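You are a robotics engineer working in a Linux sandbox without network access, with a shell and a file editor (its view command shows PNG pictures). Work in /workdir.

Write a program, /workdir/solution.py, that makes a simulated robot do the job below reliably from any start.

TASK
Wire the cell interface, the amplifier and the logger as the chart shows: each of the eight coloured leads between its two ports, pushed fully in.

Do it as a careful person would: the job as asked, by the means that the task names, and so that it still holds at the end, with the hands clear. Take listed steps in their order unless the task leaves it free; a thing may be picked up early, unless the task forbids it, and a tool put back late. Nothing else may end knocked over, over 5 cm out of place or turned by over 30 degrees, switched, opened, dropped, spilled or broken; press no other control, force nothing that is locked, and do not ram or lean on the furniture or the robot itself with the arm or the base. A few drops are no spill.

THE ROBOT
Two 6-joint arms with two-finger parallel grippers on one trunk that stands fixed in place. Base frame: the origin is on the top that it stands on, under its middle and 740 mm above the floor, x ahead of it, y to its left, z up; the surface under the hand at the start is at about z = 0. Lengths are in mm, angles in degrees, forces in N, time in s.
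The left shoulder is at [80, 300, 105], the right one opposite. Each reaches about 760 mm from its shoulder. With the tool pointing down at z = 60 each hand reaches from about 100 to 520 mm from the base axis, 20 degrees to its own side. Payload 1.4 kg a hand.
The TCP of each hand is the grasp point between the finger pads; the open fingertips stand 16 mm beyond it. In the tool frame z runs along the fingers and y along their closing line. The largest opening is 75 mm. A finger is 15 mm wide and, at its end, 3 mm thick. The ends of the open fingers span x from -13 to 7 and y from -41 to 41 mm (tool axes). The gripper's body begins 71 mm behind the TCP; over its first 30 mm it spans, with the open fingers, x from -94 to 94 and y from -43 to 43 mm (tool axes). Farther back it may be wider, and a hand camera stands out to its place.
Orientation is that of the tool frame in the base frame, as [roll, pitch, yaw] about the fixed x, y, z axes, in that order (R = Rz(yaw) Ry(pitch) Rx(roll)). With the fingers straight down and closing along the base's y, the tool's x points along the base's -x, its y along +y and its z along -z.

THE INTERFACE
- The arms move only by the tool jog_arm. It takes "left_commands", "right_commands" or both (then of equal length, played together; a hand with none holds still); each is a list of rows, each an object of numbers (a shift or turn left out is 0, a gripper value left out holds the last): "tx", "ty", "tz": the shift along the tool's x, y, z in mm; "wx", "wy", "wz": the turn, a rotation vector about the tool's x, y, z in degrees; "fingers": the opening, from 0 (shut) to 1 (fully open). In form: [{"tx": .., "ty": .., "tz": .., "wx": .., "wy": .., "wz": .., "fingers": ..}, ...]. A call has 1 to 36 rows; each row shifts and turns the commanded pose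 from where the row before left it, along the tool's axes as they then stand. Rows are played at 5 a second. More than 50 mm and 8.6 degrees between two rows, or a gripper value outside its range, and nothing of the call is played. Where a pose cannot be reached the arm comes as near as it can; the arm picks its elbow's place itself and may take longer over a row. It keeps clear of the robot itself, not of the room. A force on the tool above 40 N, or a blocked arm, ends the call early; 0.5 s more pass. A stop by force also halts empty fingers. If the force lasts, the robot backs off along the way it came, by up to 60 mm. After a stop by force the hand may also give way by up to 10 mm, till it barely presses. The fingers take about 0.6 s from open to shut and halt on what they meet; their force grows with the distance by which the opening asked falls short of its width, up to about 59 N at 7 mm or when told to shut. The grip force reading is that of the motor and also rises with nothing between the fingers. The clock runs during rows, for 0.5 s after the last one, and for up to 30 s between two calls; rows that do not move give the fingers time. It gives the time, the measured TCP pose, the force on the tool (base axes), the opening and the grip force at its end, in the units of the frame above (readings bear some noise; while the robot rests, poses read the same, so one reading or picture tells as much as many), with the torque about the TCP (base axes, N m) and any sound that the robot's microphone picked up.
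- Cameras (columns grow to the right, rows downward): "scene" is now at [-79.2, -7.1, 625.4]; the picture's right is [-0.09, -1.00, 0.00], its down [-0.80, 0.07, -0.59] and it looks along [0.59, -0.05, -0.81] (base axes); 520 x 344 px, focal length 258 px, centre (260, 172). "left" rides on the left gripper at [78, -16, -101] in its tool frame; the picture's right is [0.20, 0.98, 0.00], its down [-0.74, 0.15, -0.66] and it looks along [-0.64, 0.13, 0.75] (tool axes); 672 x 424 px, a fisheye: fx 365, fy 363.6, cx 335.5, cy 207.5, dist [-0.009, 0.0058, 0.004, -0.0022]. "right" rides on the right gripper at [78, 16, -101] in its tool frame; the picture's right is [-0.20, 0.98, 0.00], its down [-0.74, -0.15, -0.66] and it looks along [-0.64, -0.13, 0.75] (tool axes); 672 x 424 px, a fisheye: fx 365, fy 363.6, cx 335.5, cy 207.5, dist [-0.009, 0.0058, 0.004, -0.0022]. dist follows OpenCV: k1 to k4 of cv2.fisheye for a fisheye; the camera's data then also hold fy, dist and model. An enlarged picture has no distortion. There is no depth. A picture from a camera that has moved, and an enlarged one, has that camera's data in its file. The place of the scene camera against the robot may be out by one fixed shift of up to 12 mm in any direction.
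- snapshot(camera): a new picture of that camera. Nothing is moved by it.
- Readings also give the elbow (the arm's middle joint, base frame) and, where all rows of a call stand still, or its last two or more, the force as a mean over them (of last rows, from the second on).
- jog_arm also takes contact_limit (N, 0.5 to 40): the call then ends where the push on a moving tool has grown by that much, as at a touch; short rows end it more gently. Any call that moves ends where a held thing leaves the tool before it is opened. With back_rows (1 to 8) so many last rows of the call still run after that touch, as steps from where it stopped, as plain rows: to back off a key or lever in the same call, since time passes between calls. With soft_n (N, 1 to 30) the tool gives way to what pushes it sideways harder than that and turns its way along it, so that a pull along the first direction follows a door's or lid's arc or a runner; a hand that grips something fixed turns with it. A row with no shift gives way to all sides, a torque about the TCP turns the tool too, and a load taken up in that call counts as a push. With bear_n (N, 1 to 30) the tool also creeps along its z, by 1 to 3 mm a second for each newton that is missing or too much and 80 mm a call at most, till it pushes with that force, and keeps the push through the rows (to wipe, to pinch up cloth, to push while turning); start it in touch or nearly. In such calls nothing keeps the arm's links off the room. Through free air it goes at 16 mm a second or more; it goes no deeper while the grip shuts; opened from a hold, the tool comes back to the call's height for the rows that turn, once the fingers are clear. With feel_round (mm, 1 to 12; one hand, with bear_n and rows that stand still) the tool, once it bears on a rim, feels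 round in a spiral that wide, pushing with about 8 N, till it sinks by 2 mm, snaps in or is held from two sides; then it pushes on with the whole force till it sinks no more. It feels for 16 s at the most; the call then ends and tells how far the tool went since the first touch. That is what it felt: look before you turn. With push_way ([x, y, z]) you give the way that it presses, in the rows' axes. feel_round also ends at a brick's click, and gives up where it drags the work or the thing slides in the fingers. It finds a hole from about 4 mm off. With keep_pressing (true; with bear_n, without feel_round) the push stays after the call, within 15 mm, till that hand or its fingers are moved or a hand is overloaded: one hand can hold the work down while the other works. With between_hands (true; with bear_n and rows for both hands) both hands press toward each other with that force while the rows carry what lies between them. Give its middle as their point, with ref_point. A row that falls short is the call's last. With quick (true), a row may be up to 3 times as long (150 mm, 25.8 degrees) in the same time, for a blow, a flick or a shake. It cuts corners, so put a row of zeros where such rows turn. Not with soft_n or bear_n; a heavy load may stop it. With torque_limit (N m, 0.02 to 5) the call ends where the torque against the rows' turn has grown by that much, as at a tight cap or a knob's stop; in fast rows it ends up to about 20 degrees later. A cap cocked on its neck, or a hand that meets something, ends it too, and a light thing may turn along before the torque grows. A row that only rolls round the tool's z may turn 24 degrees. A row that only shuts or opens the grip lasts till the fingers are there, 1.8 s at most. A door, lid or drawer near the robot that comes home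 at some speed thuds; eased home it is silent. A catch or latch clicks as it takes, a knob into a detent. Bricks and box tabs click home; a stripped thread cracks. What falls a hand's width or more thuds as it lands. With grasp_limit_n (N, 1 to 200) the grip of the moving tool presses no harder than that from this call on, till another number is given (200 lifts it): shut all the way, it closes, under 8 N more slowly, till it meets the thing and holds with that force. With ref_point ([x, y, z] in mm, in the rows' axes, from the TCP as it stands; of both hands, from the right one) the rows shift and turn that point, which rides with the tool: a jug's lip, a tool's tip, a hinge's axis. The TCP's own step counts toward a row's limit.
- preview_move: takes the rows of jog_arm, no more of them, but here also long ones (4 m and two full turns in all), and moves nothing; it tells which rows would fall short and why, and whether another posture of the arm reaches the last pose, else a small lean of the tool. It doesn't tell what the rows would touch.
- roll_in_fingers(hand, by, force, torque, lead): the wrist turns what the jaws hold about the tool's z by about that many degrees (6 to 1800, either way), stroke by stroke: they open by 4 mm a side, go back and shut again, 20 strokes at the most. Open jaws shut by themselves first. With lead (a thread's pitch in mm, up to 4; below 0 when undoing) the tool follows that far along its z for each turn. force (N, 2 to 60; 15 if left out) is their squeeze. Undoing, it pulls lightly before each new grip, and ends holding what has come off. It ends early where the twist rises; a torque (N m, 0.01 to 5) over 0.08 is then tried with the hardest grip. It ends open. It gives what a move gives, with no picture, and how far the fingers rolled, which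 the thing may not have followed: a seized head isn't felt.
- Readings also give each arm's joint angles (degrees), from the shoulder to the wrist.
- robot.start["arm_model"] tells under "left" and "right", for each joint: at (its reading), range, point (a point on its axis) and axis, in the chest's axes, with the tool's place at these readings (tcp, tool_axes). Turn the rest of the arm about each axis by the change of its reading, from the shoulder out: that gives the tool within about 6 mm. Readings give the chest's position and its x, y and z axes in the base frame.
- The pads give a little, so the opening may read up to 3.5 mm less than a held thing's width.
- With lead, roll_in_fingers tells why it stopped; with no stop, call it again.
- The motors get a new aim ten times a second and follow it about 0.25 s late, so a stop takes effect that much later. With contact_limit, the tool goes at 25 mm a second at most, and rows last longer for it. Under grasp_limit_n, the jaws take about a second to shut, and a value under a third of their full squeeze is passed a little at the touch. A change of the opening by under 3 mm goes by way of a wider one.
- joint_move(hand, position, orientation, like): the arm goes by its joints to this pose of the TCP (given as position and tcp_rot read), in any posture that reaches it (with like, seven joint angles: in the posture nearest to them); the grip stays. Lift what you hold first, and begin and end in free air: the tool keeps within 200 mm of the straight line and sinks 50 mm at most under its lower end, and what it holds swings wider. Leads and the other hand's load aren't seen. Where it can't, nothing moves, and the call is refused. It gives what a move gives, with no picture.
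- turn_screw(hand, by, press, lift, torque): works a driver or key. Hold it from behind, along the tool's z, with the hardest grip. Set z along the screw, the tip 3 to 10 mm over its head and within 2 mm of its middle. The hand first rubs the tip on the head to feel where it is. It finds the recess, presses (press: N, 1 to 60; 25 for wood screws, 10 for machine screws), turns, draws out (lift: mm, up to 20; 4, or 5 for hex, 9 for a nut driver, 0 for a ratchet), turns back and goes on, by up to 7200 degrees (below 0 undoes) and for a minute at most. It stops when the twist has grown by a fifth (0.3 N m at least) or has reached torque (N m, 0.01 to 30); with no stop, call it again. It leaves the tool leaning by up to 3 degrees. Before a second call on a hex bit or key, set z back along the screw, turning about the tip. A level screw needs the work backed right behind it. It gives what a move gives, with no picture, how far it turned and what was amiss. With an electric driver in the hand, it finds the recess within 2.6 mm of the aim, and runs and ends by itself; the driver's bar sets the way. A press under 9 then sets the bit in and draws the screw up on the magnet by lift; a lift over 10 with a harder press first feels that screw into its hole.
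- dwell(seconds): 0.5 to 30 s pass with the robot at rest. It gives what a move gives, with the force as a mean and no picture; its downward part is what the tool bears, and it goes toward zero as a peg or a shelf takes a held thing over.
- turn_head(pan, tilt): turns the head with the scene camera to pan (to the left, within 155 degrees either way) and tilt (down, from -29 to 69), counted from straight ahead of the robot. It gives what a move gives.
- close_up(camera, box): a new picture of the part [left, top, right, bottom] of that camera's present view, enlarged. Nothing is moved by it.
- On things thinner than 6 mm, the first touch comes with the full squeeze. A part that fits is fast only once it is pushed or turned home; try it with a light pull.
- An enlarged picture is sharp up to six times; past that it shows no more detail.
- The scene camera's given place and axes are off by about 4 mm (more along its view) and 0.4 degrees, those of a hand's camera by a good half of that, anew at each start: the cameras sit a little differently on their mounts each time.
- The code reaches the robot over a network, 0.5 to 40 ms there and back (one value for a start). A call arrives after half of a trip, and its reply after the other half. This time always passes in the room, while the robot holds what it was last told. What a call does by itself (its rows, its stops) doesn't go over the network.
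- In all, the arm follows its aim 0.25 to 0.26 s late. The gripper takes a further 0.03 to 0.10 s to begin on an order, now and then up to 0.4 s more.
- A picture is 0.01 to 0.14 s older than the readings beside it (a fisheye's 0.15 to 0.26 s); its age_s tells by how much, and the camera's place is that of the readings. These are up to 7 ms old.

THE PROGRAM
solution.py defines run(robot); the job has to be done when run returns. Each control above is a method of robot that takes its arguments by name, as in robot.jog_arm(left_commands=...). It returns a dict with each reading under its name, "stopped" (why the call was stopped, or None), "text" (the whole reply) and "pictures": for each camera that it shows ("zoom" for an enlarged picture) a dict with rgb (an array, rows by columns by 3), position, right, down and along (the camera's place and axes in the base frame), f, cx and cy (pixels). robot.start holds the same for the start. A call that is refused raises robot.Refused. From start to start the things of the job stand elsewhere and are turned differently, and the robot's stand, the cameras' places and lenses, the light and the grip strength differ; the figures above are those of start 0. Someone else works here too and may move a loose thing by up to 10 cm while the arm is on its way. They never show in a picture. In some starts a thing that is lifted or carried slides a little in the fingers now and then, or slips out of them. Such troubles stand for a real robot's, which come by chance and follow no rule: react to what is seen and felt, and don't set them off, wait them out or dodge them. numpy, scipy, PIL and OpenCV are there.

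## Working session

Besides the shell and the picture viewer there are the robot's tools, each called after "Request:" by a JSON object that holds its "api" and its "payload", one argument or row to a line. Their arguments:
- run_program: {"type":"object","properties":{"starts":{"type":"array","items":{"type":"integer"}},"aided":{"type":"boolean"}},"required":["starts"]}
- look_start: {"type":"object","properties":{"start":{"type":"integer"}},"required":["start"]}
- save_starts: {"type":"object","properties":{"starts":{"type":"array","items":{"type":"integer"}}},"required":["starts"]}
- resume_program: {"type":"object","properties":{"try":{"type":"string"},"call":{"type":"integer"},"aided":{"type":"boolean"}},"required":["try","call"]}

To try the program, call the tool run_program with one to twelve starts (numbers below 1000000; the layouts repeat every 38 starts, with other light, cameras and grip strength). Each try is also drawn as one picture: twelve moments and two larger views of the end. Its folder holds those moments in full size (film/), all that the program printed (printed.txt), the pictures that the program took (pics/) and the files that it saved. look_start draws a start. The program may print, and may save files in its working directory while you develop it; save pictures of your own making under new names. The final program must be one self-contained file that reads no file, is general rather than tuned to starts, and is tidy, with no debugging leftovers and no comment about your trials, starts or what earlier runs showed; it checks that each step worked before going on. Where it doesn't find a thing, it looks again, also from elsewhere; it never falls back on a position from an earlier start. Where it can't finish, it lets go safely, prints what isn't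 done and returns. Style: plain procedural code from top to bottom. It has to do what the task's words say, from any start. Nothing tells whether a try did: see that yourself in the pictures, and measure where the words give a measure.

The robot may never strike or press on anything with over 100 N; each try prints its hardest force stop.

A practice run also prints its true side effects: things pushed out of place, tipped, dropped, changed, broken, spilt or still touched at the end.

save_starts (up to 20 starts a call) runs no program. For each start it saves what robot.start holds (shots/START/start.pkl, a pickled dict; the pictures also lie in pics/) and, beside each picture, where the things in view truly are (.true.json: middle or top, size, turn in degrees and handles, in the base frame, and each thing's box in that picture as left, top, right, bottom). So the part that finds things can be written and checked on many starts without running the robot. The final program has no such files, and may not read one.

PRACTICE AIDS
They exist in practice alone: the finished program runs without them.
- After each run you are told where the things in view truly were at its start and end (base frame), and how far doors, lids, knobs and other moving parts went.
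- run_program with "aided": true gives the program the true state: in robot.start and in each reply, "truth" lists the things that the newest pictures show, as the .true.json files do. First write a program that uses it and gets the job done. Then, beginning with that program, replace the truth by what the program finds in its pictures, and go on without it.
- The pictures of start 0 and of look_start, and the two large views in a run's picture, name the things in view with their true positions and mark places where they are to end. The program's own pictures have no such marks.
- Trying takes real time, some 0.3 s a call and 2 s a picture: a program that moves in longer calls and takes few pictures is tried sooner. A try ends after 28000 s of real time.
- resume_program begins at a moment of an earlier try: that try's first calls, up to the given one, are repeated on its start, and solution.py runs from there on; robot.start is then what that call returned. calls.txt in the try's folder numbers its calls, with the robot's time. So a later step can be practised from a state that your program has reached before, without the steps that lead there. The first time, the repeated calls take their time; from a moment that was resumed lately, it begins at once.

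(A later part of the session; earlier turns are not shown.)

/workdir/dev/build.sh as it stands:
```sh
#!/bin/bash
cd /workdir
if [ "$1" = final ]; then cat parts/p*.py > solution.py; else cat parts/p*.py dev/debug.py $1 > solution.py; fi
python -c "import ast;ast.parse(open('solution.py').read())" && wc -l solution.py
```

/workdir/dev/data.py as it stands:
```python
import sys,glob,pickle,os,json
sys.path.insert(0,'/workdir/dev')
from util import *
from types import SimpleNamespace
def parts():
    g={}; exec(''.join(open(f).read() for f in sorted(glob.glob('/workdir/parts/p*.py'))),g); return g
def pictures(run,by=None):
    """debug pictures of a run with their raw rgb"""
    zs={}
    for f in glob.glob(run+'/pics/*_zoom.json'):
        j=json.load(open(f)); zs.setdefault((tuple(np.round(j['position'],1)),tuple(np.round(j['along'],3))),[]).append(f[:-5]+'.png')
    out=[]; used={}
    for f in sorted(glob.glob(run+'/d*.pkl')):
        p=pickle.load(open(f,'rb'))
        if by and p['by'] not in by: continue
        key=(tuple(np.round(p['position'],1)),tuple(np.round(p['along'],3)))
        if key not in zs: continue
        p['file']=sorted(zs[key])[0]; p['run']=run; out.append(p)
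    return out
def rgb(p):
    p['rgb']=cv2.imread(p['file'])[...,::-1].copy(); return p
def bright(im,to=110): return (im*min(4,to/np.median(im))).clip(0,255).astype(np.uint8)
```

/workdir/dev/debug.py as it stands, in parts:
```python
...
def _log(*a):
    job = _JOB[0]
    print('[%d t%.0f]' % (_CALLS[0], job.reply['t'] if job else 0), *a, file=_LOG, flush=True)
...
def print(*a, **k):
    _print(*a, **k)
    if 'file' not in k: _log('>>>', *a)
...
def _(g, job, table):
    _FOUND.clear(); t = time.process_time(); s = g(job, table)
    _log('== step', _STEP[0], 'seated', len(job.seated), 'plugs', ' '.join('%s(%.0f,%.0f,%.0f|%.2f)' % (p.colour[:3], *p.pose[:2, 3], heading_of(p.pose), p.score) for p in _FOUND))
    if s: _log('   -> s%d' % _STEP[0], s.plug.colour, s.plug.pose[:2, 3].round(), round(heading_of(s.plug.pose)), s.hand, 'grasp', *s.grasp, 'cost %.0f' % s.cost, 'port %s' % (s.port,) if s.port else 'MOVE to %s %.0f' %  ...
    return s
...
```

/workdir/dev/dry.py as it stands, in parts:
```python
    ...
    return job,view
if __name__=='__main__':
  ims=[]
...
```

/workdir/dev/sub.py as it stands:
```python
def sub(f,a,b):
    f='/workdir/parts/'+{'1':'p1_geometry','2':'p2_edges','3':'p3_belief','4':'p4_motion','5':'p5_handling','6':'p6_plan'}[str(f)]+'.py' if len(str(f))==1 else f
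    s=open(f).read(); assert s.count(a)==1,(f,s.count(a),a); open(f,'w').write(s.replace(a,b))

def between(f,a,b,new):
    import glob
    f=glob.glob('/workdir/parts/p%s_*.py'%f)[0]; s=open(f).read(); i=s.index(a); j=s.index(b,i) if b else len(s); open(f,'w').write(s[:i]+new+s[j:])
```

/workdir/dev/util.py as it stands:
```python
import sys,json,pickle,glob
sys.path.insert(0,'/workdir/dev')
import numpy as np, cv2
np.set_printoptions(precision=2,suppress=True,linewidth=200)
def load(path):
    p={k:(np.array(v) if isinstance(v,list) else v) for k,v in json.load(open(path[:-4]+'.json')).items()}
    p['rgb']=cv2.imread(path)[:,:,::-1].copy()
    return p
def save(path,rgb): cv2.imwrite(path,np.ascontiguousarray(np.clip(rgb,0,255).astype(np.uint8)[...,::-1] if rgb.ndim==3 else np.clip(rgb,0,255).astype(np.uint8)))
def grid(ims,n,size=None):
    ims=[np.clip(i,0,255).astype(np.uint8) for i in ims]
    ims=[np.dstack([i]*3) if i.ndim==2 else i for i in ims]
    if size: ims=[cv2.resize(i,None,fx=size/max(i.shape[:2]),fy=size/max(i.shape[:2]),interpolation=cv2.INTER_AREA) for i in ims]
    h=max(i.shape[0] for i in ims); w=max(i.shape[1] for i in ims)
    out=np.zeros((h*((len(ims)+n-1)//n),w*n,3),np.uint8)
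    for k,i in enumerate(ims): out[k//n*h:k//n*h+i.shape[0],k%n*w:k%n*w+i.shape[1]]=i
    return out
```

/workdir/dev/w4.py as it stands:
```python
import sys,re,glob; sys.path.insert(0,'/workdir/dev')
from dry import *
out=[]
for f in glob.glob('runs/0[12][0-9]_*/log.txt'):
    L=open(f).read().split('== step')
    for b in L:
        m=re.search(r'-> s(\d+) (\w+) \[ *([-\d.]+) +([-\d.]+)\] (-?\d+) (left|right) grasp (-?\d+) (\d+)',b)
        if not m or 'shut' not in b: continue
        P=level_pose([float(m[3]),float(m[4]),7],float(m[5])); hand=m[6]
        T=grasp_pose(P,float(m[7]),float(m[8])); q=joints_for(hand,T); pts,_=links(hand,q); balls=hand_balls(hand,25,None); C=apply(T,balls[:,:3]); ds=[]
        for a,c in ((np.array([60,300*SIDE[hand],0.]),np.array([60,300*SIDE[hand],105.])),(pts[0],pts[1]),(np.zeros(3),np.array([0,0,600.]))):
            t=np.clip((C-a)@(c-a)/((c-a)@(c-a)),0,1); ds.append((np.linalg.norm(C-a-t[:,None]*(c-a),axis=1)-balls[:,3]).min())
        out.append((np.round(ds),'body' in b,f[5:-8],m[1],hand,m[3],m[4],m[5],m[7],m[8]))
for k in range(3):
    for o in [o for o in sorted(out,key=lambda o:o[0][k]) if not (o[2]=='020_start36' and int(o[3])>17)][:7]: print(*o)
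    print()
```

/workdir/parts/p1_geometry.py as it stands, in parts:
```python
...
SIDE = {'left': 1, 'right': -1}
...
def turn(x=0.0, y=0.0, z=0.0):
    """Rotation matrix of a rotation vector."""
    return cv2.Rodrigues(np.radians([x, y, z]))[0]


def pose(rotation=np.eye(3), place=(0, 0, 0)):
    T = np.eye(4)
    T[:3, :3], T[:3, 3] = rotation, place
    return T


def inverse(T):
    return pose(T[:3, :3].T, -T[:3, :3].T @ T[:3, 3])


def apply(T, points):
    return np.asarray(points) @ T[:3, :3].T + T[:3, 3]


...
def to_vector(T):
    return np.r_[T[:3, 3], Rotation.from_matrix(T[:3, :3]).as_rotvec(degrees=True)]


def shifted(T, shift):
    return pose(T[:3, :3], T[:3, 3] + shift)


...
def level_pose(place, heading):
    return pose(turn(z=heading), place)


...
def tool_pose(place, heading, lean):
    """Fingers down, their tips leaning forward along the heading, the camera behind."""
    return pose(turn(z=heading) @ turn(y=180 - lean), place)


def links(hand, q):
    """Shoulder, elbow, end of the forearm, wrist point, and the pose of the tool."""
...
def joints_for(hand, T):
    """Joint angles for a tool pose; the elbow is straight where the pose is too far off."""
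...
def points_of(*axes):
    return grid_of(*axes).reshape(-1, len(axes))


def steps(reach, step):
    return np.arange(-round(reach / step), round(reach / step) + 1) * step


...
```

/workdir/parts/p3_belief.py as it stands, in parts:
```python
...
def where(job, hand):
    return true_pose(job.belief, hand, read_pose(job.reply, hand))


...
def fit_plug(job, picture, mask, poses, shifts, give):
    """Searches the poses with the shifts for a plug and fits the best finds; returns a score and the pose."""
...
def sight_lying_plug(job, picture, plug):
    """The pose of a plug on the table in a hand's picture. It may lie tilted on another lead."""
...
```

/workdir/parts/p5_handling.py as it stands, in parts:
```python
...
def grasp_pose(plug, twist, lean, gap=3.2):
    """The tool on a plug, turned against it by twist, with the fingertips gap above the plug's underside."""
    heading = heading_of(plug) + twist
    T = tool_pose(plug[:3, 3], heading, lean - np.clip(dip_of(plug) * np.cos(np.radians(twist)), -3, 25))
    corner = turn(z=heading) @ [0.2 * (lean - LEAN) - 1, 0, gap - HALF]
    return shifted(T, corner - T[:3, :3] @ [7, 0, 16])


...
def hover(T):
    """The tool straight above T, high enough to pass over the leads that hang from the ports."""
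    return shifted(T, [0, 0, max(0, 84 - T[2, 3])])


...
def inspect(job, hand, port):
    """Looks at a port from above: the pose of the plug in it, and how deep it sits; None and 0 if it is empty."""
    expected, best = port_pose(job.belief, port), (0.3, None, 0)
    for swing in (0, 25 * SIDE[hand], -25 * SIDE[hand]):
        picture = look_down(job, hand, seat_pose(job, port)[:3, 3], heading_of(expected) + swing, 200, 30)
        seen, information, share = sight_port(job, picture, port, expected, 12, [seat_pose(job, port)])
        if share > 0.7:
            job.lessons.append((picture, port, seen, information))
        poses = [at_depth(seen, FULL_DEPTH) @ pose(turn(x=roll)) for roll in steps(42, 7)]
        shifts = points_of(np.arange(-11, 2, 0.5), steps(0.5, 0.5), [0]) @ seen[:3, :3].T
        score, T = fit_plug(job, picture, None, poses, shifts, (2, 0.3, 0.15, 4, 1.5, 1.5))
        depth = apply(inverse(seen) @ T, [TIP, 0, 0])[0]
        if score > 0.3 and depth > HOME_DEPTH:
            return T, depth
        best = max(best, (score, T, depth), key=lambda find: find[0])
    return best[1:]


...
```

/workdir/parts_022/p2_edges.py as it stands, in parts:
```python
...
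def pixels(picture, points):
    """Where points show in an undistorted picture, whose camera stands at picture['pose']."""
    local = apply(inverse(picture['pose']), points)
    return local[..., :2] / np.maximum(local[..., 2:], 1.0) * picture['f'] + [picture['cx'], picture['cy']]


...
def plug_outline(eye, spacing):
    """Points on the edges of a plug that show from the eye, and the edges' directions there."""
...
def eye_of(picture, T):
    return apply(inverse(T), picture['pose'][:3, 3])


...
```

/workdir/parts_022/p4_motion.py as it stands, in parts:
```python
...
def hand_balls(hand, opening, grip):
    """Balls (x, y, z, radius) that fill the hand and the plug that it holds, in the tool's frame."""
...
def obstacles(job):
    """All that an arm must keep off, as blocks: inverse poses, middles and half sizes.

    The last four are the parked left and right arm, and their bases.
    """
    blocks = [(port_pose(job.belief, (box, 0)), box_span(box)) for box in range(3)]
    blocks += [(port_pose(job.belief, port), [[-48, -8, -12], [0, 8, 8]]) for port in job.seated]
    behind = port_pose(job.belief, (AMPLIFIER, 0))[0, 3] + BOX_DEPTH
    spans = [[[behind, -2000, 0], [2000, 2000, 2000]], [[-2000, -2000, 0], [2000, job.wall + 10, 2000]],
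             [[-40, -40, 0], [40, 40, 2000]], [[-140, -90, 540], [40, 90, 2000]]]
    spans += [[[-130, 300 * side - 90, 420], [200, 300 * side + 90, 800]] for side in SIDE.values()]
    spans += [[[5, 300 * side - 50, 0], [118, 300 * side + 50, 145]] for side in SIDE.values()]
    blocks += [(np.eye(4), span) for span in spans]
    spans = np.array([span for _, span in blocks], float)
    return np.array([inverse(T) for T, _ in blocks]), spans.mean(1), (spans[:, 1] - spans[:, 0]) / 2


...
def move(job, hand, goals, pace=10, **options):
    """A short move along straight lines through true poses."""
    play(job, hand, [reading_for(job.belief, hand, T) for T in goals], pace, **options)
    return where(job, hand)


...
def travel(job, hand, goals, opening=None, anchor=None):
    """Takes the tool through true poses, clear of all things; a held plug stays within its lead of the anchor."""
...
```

```bash
cd /workdir && python - <<'EOF'
import sys; sys.path.insert(0,'/workdir/dev')
from dry import *
for hand,p,h,tw,lean in (('left',(144,90),-87,0,42),('left',(62,158),-153,0,42),('right',(44,164),162,0,42),('left',(44,164),162,0,22),('left',(56,-100),-102,-24,42)):
    T=grasp_pose(level_pose([*p,7],h),tw,lean); q=joints_for(hand,T); pts,_=links(hand,q)
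    print(hand,p,h,'q',q.round(),'pts',pts.round().tolist(),'cam',apply(T,[78,-16*SIDE[hand],-101]).round())
EOF
python dev/w4.py; sed -n 655,672p runs/022_start13/calls.txt; ls runs/022_start13/film; ls runs/022_start13 | grep _s18_
```

```text
left (144, 90) -87 q [-58. -36. 160.  18.  19.  23.] pts [[71.0, 283.0, 105.0], [-12.0, 413.0, 319.0], [115.0, 214.0, 231.0], [140.0, 175.0, 173.0]] cam [121. 221.  43.]
left (62, 158) -153 q [-53. -25. 152.  62.  41. 103.] pts [[72.0, 284.0, 105.0], [5.0, 373.0, 344.0], [145.0, 188.0, 246.0], [138.0, 197.0, 173.0]] cam [172. 232.  43.]
right (44, 164) 162 q [ 82.  39.  79.  53. -41. -77.] pts [[63.0, -280.0, 105.0], [88.0, -115.0, 309.0], [123.0, 127.0, 246.0], [125.0, 138.0, 173.0]] cam [165. 108.  43.]
left (44, 164) 162 q [-87. -23. 146.  65.  20. 113.] pts [[61.0, 280.0, 105.0], [55.0, 383.0, 348.0], [69.0, 145.0, 265.0], [69.0, 156.0, 192.0]] cam [158. 144.  85.]
left (56, -100) -102 q [-82.  12. 122.  13.  28.  36.] pts [[63.0, 280.0, 105.0], [71.0, 224.0, 363.0], [101.0, 9.0, 235.0], [106.0, -31.0, 173.0]] cam [121.  16.  43.]
[ 69.  49. 197.] False 022_start3 18 right 164. -256. -72 28 4
[ 70.  51. 276.] False 017_start12 4 left 174. 357. 102 -12 42
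[ 72.  53. 236.] False 022_start19 27 left 186. 323. 75 0 42
[ 79.  61. 306.] False 022_start19 45 left 184. 398. 60 24 42
[ 79.  61. 324.] False 018_start6 3 right 168. -409. -96 0 42
[ 80.  83. 186.] False 020_start6 8 right 177. -142. 87 0 42
[ 81.  63. 217.] False 018_start15 8 right 166. -190. 99 0 42

[ 69.  49. 197.] False 022_start3 18 right 164. -256. -72 28 4
[ 70.  51. 276.] False 017_start12 4 left 174. 357. 102 -12 42
[ 72.  53. 236.] False 022_start19 27 left 186. 323. 75 0 42
[ 79.  61. 306.] False 022_start19 45 left 184. 398. 60 24 42
[ 79.  61. 324.] False 018_start6 3 right 168. -409. -96 0 42
[ 81.  63. 217.] False 018_start15 8 right 166. -190. 99 0 42
[ 84.  65. 132.] True 020_start36 17 left 62. 158. -153 0 42

[175. 166.  49.] True 022_start19 40 left 92. -24. -93 0 42
[218. 206.  54.] False 022_start11 17 left 89. -66. -99 0 42
[272. 251.  60.] False 022_start6 20 left 56. -100. -102 -24 42
[272. 251.  60.] False 020_start6 16 left 56. -100. -102 -24 42
[96. 95. 61.] False 020_start3 22 left 56. 83. 108 180 42
[152. 144.  71.] False 022_start9 17 left 116. 6. -96 0 42
[222. 211.  77.] False 018_start10 17 left 112. -66. -99 0 42

655 920.8 s close_up
656 920.8 s close_up
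657 920.8 s close_up
658 920.9 s close_up
659 920.9 s close_up
660 929.0 s jog_arm
661 929.0 s close_up
662 931.2 s jog_arm
663 932.3 s jog_arm
664 933.1 s joint_move
665 934.3 s dwell
666 935.2 s jog_arm
667 936.3 s jog_arm
668 937.7 s jog_arm
669 942.9 s jog_arm
670 943.6 s joint_move
671 943.6 s snapshot
672 943.7 s close_up
00_0s.png
01_74s.png
02_151s.png
03_270s.png
04_445s.png
05_544s.png
06_633s.png
07_743s.png
08_852s.png
09_944s.png
10_982s.png
11_1099s.png
d0118_s18_top.jpg
d0119_s18_pick.jpg
```

```bash
cd /workdir && cat > tmp/exp_base.py <<'EOF'

def wire(job):
    T = grasp_pose(level_pose([147, 87, 8.3], -89), 0, 42)
    travel(job, 'right', [tool_pose([330, 60, 120], 120, 25)], 75)
    travel(job, 'left', [hover(T)], 25)
    move(job, 'left', [shifted(T, [0, 0, 30])], 14)
    move(job, 'left', [T], 5, free=False, contact_limit=12); _log('z', where(job, 'left')[2, 3] - T[2, 3], job.reply['left_joint angles'], job.reply['text'][:300])
    cv2.imwrite('a.jpg', job.robot.close_up(camera='scene', box=[90, 150, 290, 310])['pictures']['zoom']['rgb'][..., ::-1])
    cv2.imwrite('b.jpg', job.robot.snapshot(camera='right')['pictures']['right']['rgb'][..., ::-1])
EOF
sed -i 's/travel(job, .right., \[tool_pose(\[330, 60, 120\], 120, 25)\], 75)/travel(job, "right", [tool_pose([300, -20, 130], 105, 25)], 75)/' tmp/exp_base.py
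dev/build.sh tmp/exp_base.py
```

```text
1713 solution.py
```

Request:
{"api": "run_program", "payload": {
  "starts": [13],
  "aided": true
}}

```text
start 13: the program ran to its end; ended at 65 s after 38 calls; force stops 0; side effects: none; picture: runs/032_start13/film.png
truly, at the start (base frame, mm): yellow lead middle [132.0, 267.0, 3.0]; yellow plug middle [130.0, 449.0, 7.0], turned -74.0 degrees; yellow plug middle [131.0, 84.0, 7.0], turned 170.0 degrees; purple lead middle [190.0, 296.0, 3.0]; purple plug middle [259.0, 466.0, 7.0], turned -106.0 degrees; purple plug middle [143.0, 117.0, 7.0], turned -55.0 degrees; white lead middle [389.0, 312.0, 3.0]; white plug middle [394.0, 494.0, 7.0], turned -71.0 degrees; white plug middle [383.0, 129.0, 7.0], turned -107.0 degrees; red lead middle [217.0, 262.0, 4.0]; red plug middle [291.0, 95.0, 7.0], turned -174.0 degrees; green lead middle [244.0, -254.0, 3.0]; green plug middle [199.0, -77.0, 7.0], turned -55.0 degrees; green plug middle [287.0, -431.0, 7.0], turned -91.0 degrees; black lead middle [184.0, -91.0, 3.0]; black plug middle [217.0, 89.0, 7.0], turned -80.0 degrees
truly, at the end (base frame, mm): yellow lead middle [132.0, 267.0, 3.0]; yellow plug middle [130.0, 449.0, 7.0], turned -74.0 degrees; yellow plug middle [131.0, 84.0, 7.0], turned 170.0 degrees; purple lead middle [190.0, 296.0, 3.0]; purple plug middle [259.0, 466.0, 7.0], turned -106.0 degrees; purple plug middle [143.0, 117.0, 7.0], turned -55.0 degrees; white lead middle [389.0, 312.0, 3.0]; white plug middle [394.0, 494.0, 7.0], turned -71.0 degrees; white plug middle [383.0, 129.0, 7.0], turned -107.0 degrees; red lead middle [217.0, 262.0, 4.0]; red plug middle [164.0, 437.0, 7.0], turned -41.0 degrees; red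 plug middle [291.0, 95.0, 7.0], turned -174.0 degrees; green lead middle [244.0, -254.0, 3.0]; green plug middle [199.0, -77.0, 7.0], turned -55.0 degrees; green plug middle [287.0, -431.0, 7.0], turned -91.0 degrees; black lead middle [184.0, -91.0, 3.0]
not done, or not seen to be fully in: red, orange, yellow, green, blue, purple, white, black
```

```bash
cd /workdir && tail -8 runs/032_start13/log.txt | cut -c1-400; python - <<'EOF'
import sys,glob,cv2; sys.path.insert(0,'/workdir/dev')
from util import *
ims=[]
for f in ['a','b']:
    im=cv2.imread('runs/032_start13/%s.jpg'%f)[...,::-1]; im=255*(im/255.)**0.55; ims.append(im if f=='a' else im[::-1,::-1])
save('tmp/a.jpg',grid(ims,2,760))
EOF
```

```text
left_wrist_torque: [0.6, 0.08, -0.05]
left_gripper_width: 25.0
left_finger_force: 0.1
left_joint angles: [56.0, -35.4, 0.0, 155.9, 25.1, 68.6, -27.1]
left_elbow: [-13.9, 410.0, 320.1]
right
[38 t65] >>> not done, or not seen to be fully in: red, orange, yellow, green, blue, purple, white, black
[38 t65] end; real 56 s, cpu 10 s boxes [ 421.8  336.5    0.1  423.9  114.9    0.5  423.2 -169.6    0.4]
```

View /workdir/tmp/a.jpg

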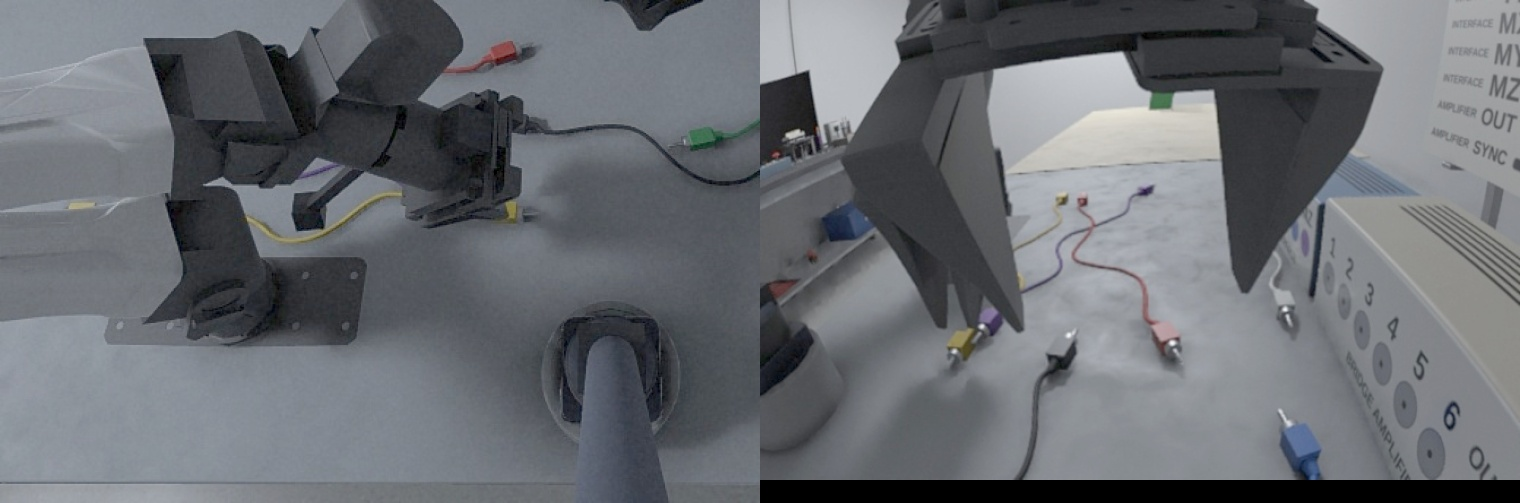

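```bash
cd /workdir && grep -E 'STOP|\] z ' runs/032_start13/log.txt | cut -c1-260; cat > dev/w6.py <<'EOF'
import sys,re,glob; sys.path.insert(0,'/workdir/dev')
from dry import *
out=[]
for f in glob.glob('runs/0[12][0-9]_*/log.txt'):
    for b in open(f).read().split('== step'):
        m=re.search(r'-> s(\d+) (\w+) \[ *([-\d.]+) +([-\d.]+)\] (-?\d+) (left|right) grasp (-?\d+) (\d+)',b)
        if not m or 'shut' not in b: continue
        P=level_pose([float(m[3]),float(m[4]),7],float(m[5])); hand=m[6]
        T=grasp_pose(P,float(m[7]),float(m[8])); q=joints_for(hand,T); pts,_=links(hand,q)
        out.append((round(q[2]),q[3:].round(),round(np.linalg.norm(pts[3]-pts[0])),'body' in b,re.search(r'shut.*',b)[0][:40],f[5:-8],m[1],hand,m[3],m[4],m[5],m[7],m[8]))
out=[o for o in out if not (o[5]=='020_start36' and int(o[6])>17)]
print(len(out),np.percentile([o[0] for o in out],[50,75,90,95,99]))
for o in sorted(out,key=lambda o:-o[0])[:16]: print(*o)
print()
for o in sorted(out,key=lambda o:o[2])[:10]: print(*o)
EOF
python dev/w6.py
```

```text
[36 t64] STOP stopped in row 4 (left hand): the force on the tool changed by as much as was asked (hand on the robot's body)
[36 t65] z 18.75863472887113 [56.0, -35.4, 0.0, 155.9, 25.1, 68.6, -27.1] t: 65.3
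511 [133. 146. 153. 156. 159.]
162 [31. 28. 36.] 121 False shut 12.8 off [ 1.3 -0.2  0.4] z 6.7 022_start4 17 right 126. -478. -96 0 42
161 [ 20. -20. -24.] 137 False shut 12.6 off [-0.1  0.   0.4] z 8.8 020_start3 22 left 56. 83. 108 180 42
160 [32. 33. 45.] 128 False shut 12.7 off [-0.9 -0.8  0.1] z 7.1 018_start10 15 right 163. -461. -90 0 42
160 [18. 19. 23.] 145 True shut 24.8 off [ -9.2   3.9 -13.5] z 8.3 022_start13 18 left 144. 90. -87 0 42
160 [ 39. -36. -52.] 117 False shut 12.5 off [-0.3  0.1 -0.5] z 6.7 022_start0 14 left 204. 397. 69 0 42
159 [ 16. -19. -22.] 153 False shut 12.8 off [ 0.1 -0.3 -0. ] z 11.0 022_start36 16 left 170. 508. 81 0 42
159 [32. 33. 46.] 128 False shut 12.7 off [ 1.2  0.3 -0.3] z 7.6 020_start10 14 right 164. -461. -90 0 42
159 [20. 23. 28.] 145 False shut 12.7 off [ 0.4 -0.5 -0.4] z 7.1 018_start10 11 right 230. -444. -63 0 42
159 [ 31. -33. -46.] 134 False shut 12.8 off [ 0.1  0.5 -0. ] z 7.9 022_start19 30 left 232. 397. 63 0 42
159 [ 16. -19. -22.] 153 False shut 12.8 off [ 0.1 -0.7  0.2] z 10.8 020_start36 16 left 169. 508. 81 0 42
159 [15. 17. 20.] 152 False shut 12.7 off [-0.2 -0.7  0.4] z 8.5 022_start11 14 right 224. -469. -63 0 42
159 [ 31. -33. -46.] 133 False shut 12.8 off [1.4 0.5 0. ] z 7.0 020_start6 8 right 177. -142. 87 0 42
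158 [ 28. -31. -43.] 140 False shut 12.8 off [-0.7  0.4 -0.7] z 7.3 022_start7 17 right 162. -120. 93 0 42
158 [34. 35. 50.] 131 False shut 12.5 off [ 1.9 -0.9 -0.3] z 6.3 020_start0 12 right 164. -461. -93 0 42
158 [33. 34. 50.] 132 False shut 12.5 off [ 0.9 -0.6 -0.5] z 6.1 022_start0 15 right 164. -462. -93 0 42
157 [32. 35. 51.] 140 False shut 12.9 off [ 0.4  0.2 -0.5] z 5.5 015_start0 3 right 248. -366. -57 0 42

160 [ 39. -36. -52.] 117 False shut 12.5 off [-0.3  0.1 -0.5] z 6.7 022_start0 14 left 204. 397. 69 0 42
157 [ 49. -41. -73.] 118 False shut 13.0 off [-0.5  0.4 -0.4] z 9.0 022_start19 45 left 184. 398. 60 24 42
153 [  67.  -41. -108.] 119 False shut 13.0 off [-0.4 -1.8 -0. ] z 9.3 017_start12 4 left 174. 357. 102 -12 42
162 [31. 28. 36.] 121 False shut 12.8 off [ 1.3 -0.2  0.4] z 6.7 022_start4 17 right 126. -478. -96 0 42
153 [  67.  -40. -109.] 121 False shut 25.1 off [-33.7 -12.  -30.2] z 9.1 022_start19 27 left 186. 323. 75 0 42
155 [53. 42. 82.] 121 False shut 12.8 off [-1.6 -0.3  0.8] z 5.9 018_start6 3 right 168. -409. -96 0 42
155 [ 55. -42. -86.] 123 False shut 12.8 off [ 0.4  0.6 -0.2] z 8.5 018_start15 8 right 166. -190. 99 0 42
156 [ 50. -41. -77.] 123 False shut 12.9 off [ 0.1 -0.  -0. ] z 7.5 017_start15 3 right 162. -176. 87 12 42
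159 [32. 33. 46.] 128 False shut 12.7 off [ 1.2  0.3 -0.3] z 7.6 020_start10 14 right 164. -461. -90 0 42
160 [32. 33. 45.] 128 False shut 12.7 off [-0.9 -0.8  0.1] z 7.1 018_start10 15 right 163. -461. -90 0 42
```

```bash
cd /workdir && cat > dev/w7.py <<'EOF'
import sys,re,glob; sys.path.insert(0,'/workdir/dev')
from dry import *
out=[]
for f in glob.glob('runs/0[12][0-9]_*/log.txt'):
    for b in open(f).read().split('== step'):
        m=re.search(r'-> s(\d+) (\w+) \[ *([-\d.]+) +([-\d.]+)\] (-?\d+) (left|right) grasp (-?\d+) (\d+)',b)
        if not m or 'shut' not in b: continue
        P=level_pose([float(m[3]),float(m[4]),7],float(m[5])); hand=m[6]
        T=grasp_pose(P,float(m[7]),float(m[8])); balls=hand_balls(hand,25,None); C=apply(T,balls[:,:3]); C[:,1]=abs(C[:,1])
        lo,hi=np.array([10,195,0]),np.array([105,405,45]); be=abs(C-(lo+hi)/2)-(hi-lo)/2
        d=np.linalg.norm(np.maximum(be,0),axis=1)+np.minimum(be.max(1),0)-balls[:,3]
        out.append((round(d.min()),C[d.argmin()].round(),'body' in b,re.search(r'shut.*',b)[0][:36],f[5:-8],m[1],hand,m[3],m[4],m[5],m[7],m[8]))
out=[o for o in out if not (o[4]=='020_start36' and int(o[5])>17)]
for o in sorted(out,key=lambda o:o[0])[:12]: print(*o)
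EOF
python dev/w7.py
```

```text
-8 [ -0. 204.  43.] False shut 12.6 off [-0.1  0.   0.4] z 8.8 020_start3 22 left 56. 83. 108 180 42
-6 [102. 204.  28.] False shut 12.8 off [-1.1  0.6 -0.3] z 11. 018_start15 15 right 118. 198. 90 0 42
-2 [121. 221.  43.] True shut 24.8 off [ -9.2   3.9 -13.5] z  022_start13 18 left 144. 90. -87 0 42
-2 [ 78. 189.  46.] True shut 24.6 off [-30.4   2.9 -31.3] z  020_start36 17 left 62. 158. -153 0 42
5 [128. 195.  43.] False shut 12.8 off [ 0.  -0.1 -0.4] z 9.1 022_start19 18 right 151. -64. 87 0 42
6 [ 34. 185.  42.] False shut 12.9 off [-0.2  0.2 -0.2] z 9.8 022_start19 14 left 44. 164. 162 0 22
10 [ 44. 181.  47.] True shut 24.8 off [-5.   0.3 -6.8] z 10. 022_start19 12 right 44. 164. 162 0 42
10 [ 47. 181.  47.] False shut 28.8 off [-15.8   0.4 -17.8] z  022_start19 13 right 44. 164. 162 -12 42
21 [128. 414.  60.] False shut 12.8 off [ 0.   0.5 -0.4] z 9.8 018_start15 13 right 137. -436. -126 0 42
22 [126. 162.  43.] False shut 12.9 off [-0.2  1.7 -0.7] z 7.9 022_start3 19 left 176. -285. -75 0 42
22 [135. 408.  46.] False shut 12.8 off [ 0.2  0.1 -0.8] z 9.5 022_start13 19 left 142. 442. 90 24 42
24 [106. 435.  65.] False shut 12.8 off [ 1.3 -0.2  0.4] z 6.7 022_start4 17 right 126. -478. -96 0 42
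```

```bash
cd /workdir && cat > tmp/ed4.py <<'EOF'
import sys; sys.path.insert(0,'/workdir/dev')
from sub import *
sub(4,"""    spans += [[[-130, 300""","""    spans += [[[10, 300 * side - 105, 0], [105, 300 * side + 105, 45]] for side in SIDE.values()]
    spans += [[[-130, 300""")
EOF
python tmp/ed4.py
cat > dev/ly.py <<'EOF'
import sys,re,glob,numpy as np
R={}
for f in glob.glob('runs/%s/log.txt'%sys.argv[1]):
    for b in open(f).read().split('== step'):
        m=re.search(r'-> s(\d+) (\w+)',b); n=re.search(r'\[(\d+) t\d+\] +lying off \[(.*?)\] score ([\d.]+)',b)
        if m and n and not (f.startswith('runs/022_start19') and int(m[1])>19): R.setdefault(m[2],[]).append((float(n[3]),f[5:-8],n[1],n[2]))
for c,v in R.items():
    v.sort(); print(c,len(v),'median %.2f'%v[len(v)//2][0])
    for x in v[:8]:
        if x[0]<0.55: print('    ',*x)
EOF
python dev/ly.py '02[02]_*'
```

```text
blue 40 median 0.72
red 49 median 0.73
white 54 median 0.72
     0.22 022_start13 280 -7.5 -3.9  0.1 33.  -0.4 -9.5
     0.41 022_start6 545  0.8 -1.1  2.  10.   1.3  6.5
orange 40 median 0.72
     0.38 020_start0 263   1.3  -0.4   2.8 -19.6  12.9   3.1
purple 51 median 0.70
     0.46 020_start36 682  0.2  1.5  1.5  0.5 10.8 -0. 
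     0.48 020_start36 714 -0.3  1.5  1.2  0.4 13.1  0. 
     0.51 020_start36 650  1.8 -0.6  3.1  3.  -7.9 -0.4
     0.54 020_start36 634  4.8  1.6  1.6  1.6 -4.1  0.8
black 40 median 0.67
     0.21 022_start6 242 -13.1  -1.   -0.5  -1.8  11.6  -0.3
     0.24 020_start19 265  5.2 -5.1  1.2  2.4  1.5 -0.9
     0.24 022_start6 580   0.2  -6.    0.4 -18.2 -10.1  -2.2
     0.44 022_start4 379 -0.9  0.8 -0.4 -2.1 -0.6  0.2
     0.5 022_start5 586 -0.9 -0.2  3.7  0.2  3.4 -1.4
     0.51 022_start11 289 -0.1  1.   0.3 -1.5 -0.1  1.1
yellow 36 median 0.75
green 40 median 0.69
     0.51 022_start7 666 -2.9  2.6  1.4 -1.7 -0.4  0.1
```

```bash
cd /workdir && cat > dev/ly2.py <<'EOF'
# re-fits lying plugs offline: RUN:CALL ...
import sys,time; sys.path.insert(0,'/workdir/dev')
from data import *
g=parts(); globals().update(g)
def load_pic(a,by='pick'):
    run,call=a.split(':')
    return rgb([p for p in pictures('runs/'+run,[by]) if p['call']==int(call)][0])
def refit(p):
    name,args,st=p['args'][0]; job=SimpleNamespace(**st,missed=[]); best=[0,None]; fp=g['fit_plug']
    def w(*a):
        r=fp(*a)
        if r[0]>best[0]: best[:]=r
        return r
    g['fit_plug']=w
    try: sight_lying_plug(job,p,args[0])
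    except Trouble: pass
    g['fit_plug']=fp
    return args[0],best
if __name__=='__main__':
  ims=[]
  for a in sys.argv[1:]:
    p=load_pic(a); t=time.process_time(); plug,best=refit(p)
    print(a,'%.2f -> %.2f'%(p['score'],best[0]),to_vector(inverse(plug.pose)@best[1]),'cpu %.1f'%(time.process_time()-t))
    im=bright(p['rgb']).copy(); T=best[1]
    for u in pixels(p,apply(T,plug_outline(eye_of(p,T),2)[0])): cv2.circle(im,(int(u[0]),int(u[1])),1,(0,255,0),-1)
    u=pixels(p,plug.pose[:3,3]).astype(int); im=im[max(0,u[1]-190):u[1]+210,max(0,u[0]-200):u[0]+200].copy(); cv2.putText(im,a[4:],(5,20),0,0.6,(255,255,0),2); ims.append(im)
  save('tmp/a.jpg',grid(ims,4))
EOF
python dev/ly2.py 022_start6:242 020_start19:265 022_start4:379 022_start13:280 022_start6:545 022_start6:580 020_start0:263 022_start5:586
```

```text
022_start6:242 0.21 -> 0.21 [-13.12  -1.    -0.49  -1.78  11.64  -0.25] cpu 2.7
020_start19:265 0.24 -> 0.24 [ 5.21 -5.11  1.21  2.36  1.45 -0.87] cpu 2.7
022_start4:379 0.44 -> 0.44 [-0.94  0.8  -0.41 -2.08 -0.57  0.23] cpu 2.8
022_start13:280 0.22 -> 0.22 [-7.5  -3.94  0.12 32.98 -0.39 -9.52] cpu 2.8
022_start6:545 0.41 -> 0.41 [ 0.84 -1.11  2.02 10.04  1.3   6.51] cpu 2.7
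022_start6:580 0.24 -> 0.24 [  0.18  -5.98   0.39 -18.22 -10.11  -2.25] cpu 2.7
020_start0:263 0.38 -> 0.38 [  1.31  -0.44   2.81 -19.62  12.87   3.07] cpu 2.6
022_start5:586 0.50 -> 0.50 [-0.87 -0.24  3.7   0.23  3.39 -1.36] cpu 2.8
```

View /workdir/tmp/a.jpg

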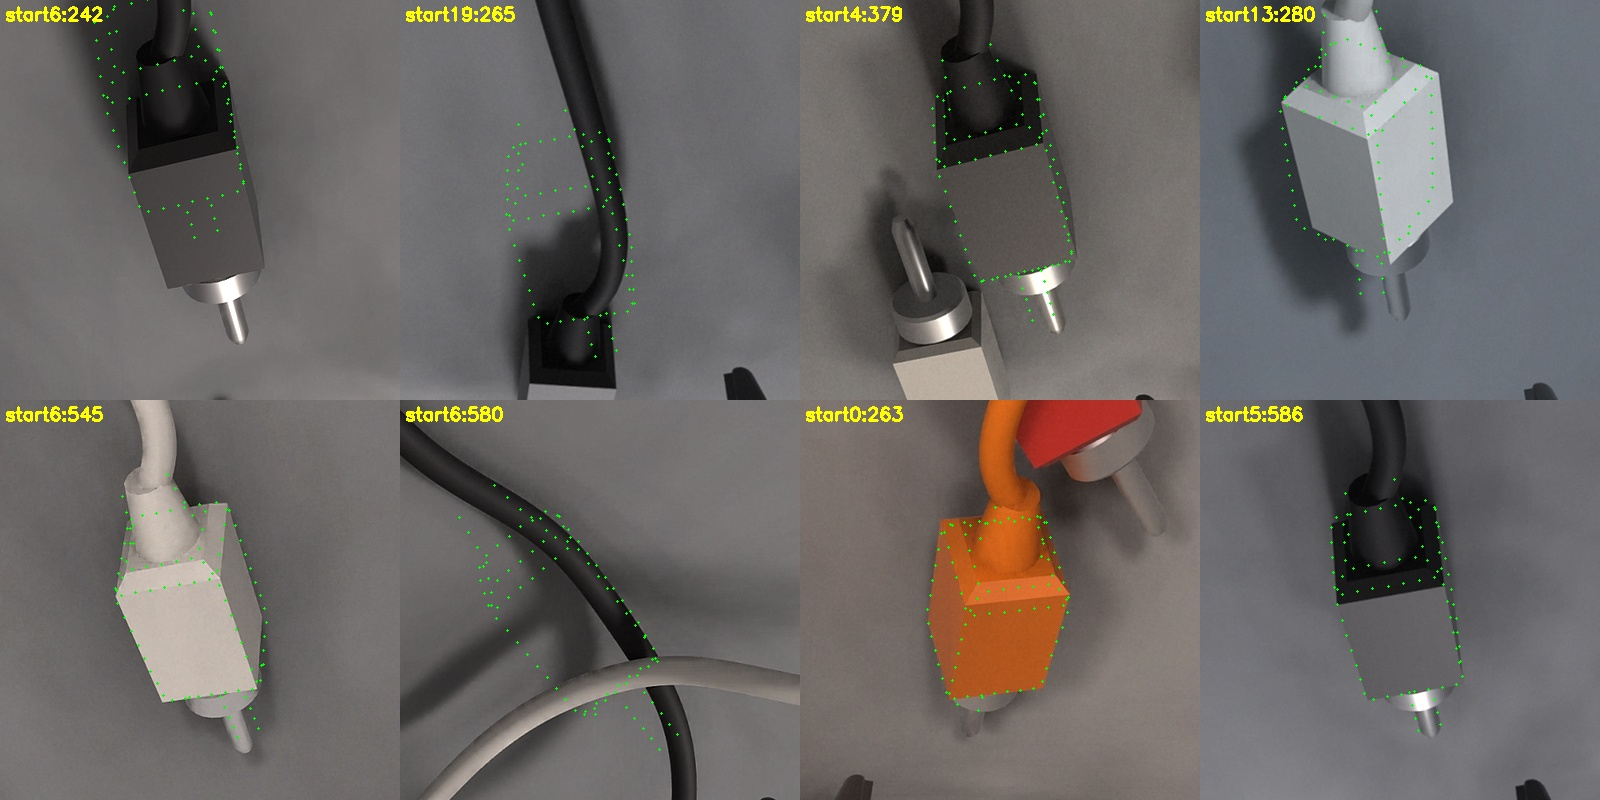

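```bash
cd /workdir && cat > tmp/ed5.py <<'EOF'
import sys; sys.path.insert(0,'/workdir/dev')
from sub import *
between(3,"    best = (0, None)\n    for tilts","    if best[0] < 0.36",'''    flat = [plug.pose @ pose(turn(z=h)) for h in steps(18, 6)]
    tilted = [plug.pose @ pose(turn(z=h) @ turn(y=pitch) @ turn(x=roll), [0, 0, abs(roll) / 15 + abs(pitch) / 5])
              for h, pitch, roll in points_of(steps(18, 9), [-10, 0, 10, 20], np.arange(-30, 46, 15))]
    best = (0, None)
    for hint, poses in ((mask, flat), (None, flat), (None if plug.colour == 'black' else mask, tilted)):
        if best[0] < 0.55:
            best = max(best, fit_plug(job, picture, hint, poses, shifts, (3, 3, 3, 6, 5, 5)), key=lambda fit: fit[0])
''')
EOF
python tmp/ed5.py; python dev/ly2.py 022_start6:242 020_start19:265 022_start4:379 022_start13:280 022_start6:545 022_start6:580 020_start0:263 022_start5:586
```

```text
022_start6:242 0.21 -> 0.65 [ 0.24 -0.46 -0.81  0.27 -0.51  1.92] cpu 1.1
020_start19:265 0.24 -> 0.29 [-0.5  -4.63  1.69 -1.79  1.42 -0.11] cpu 3.2
022_start4:379 0.44 -> 0.54 [-0.89  1.29 -0.53  0.03 -0.33  2.82] cpu 3.2
022_start13:280 0.22 -> 0.70 [-8.59 -2.43  2.54 42.58 -0.9  -3.77] cpu 3.9
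022_start6:545 0.41 -> 0.46 [-0.14 -0.99  3.07  9.4   1.81  5.86] cpu 4.1
022_start6:580 0.24 -> 0.26 [ -5.61  -3.34   7.58 -14.73  21.04  -5.69] cpu 3.0
020_start0:263 0.38 -> 0.68 [  0.66  -0.63   2.98 -19.06   8.43   4.05] cpu 3.8
022_start5:586 0.50 -> 0.66 [-0.41 -0.28  3.57  0.28  7.31 -1.64] cpu 2.8
```

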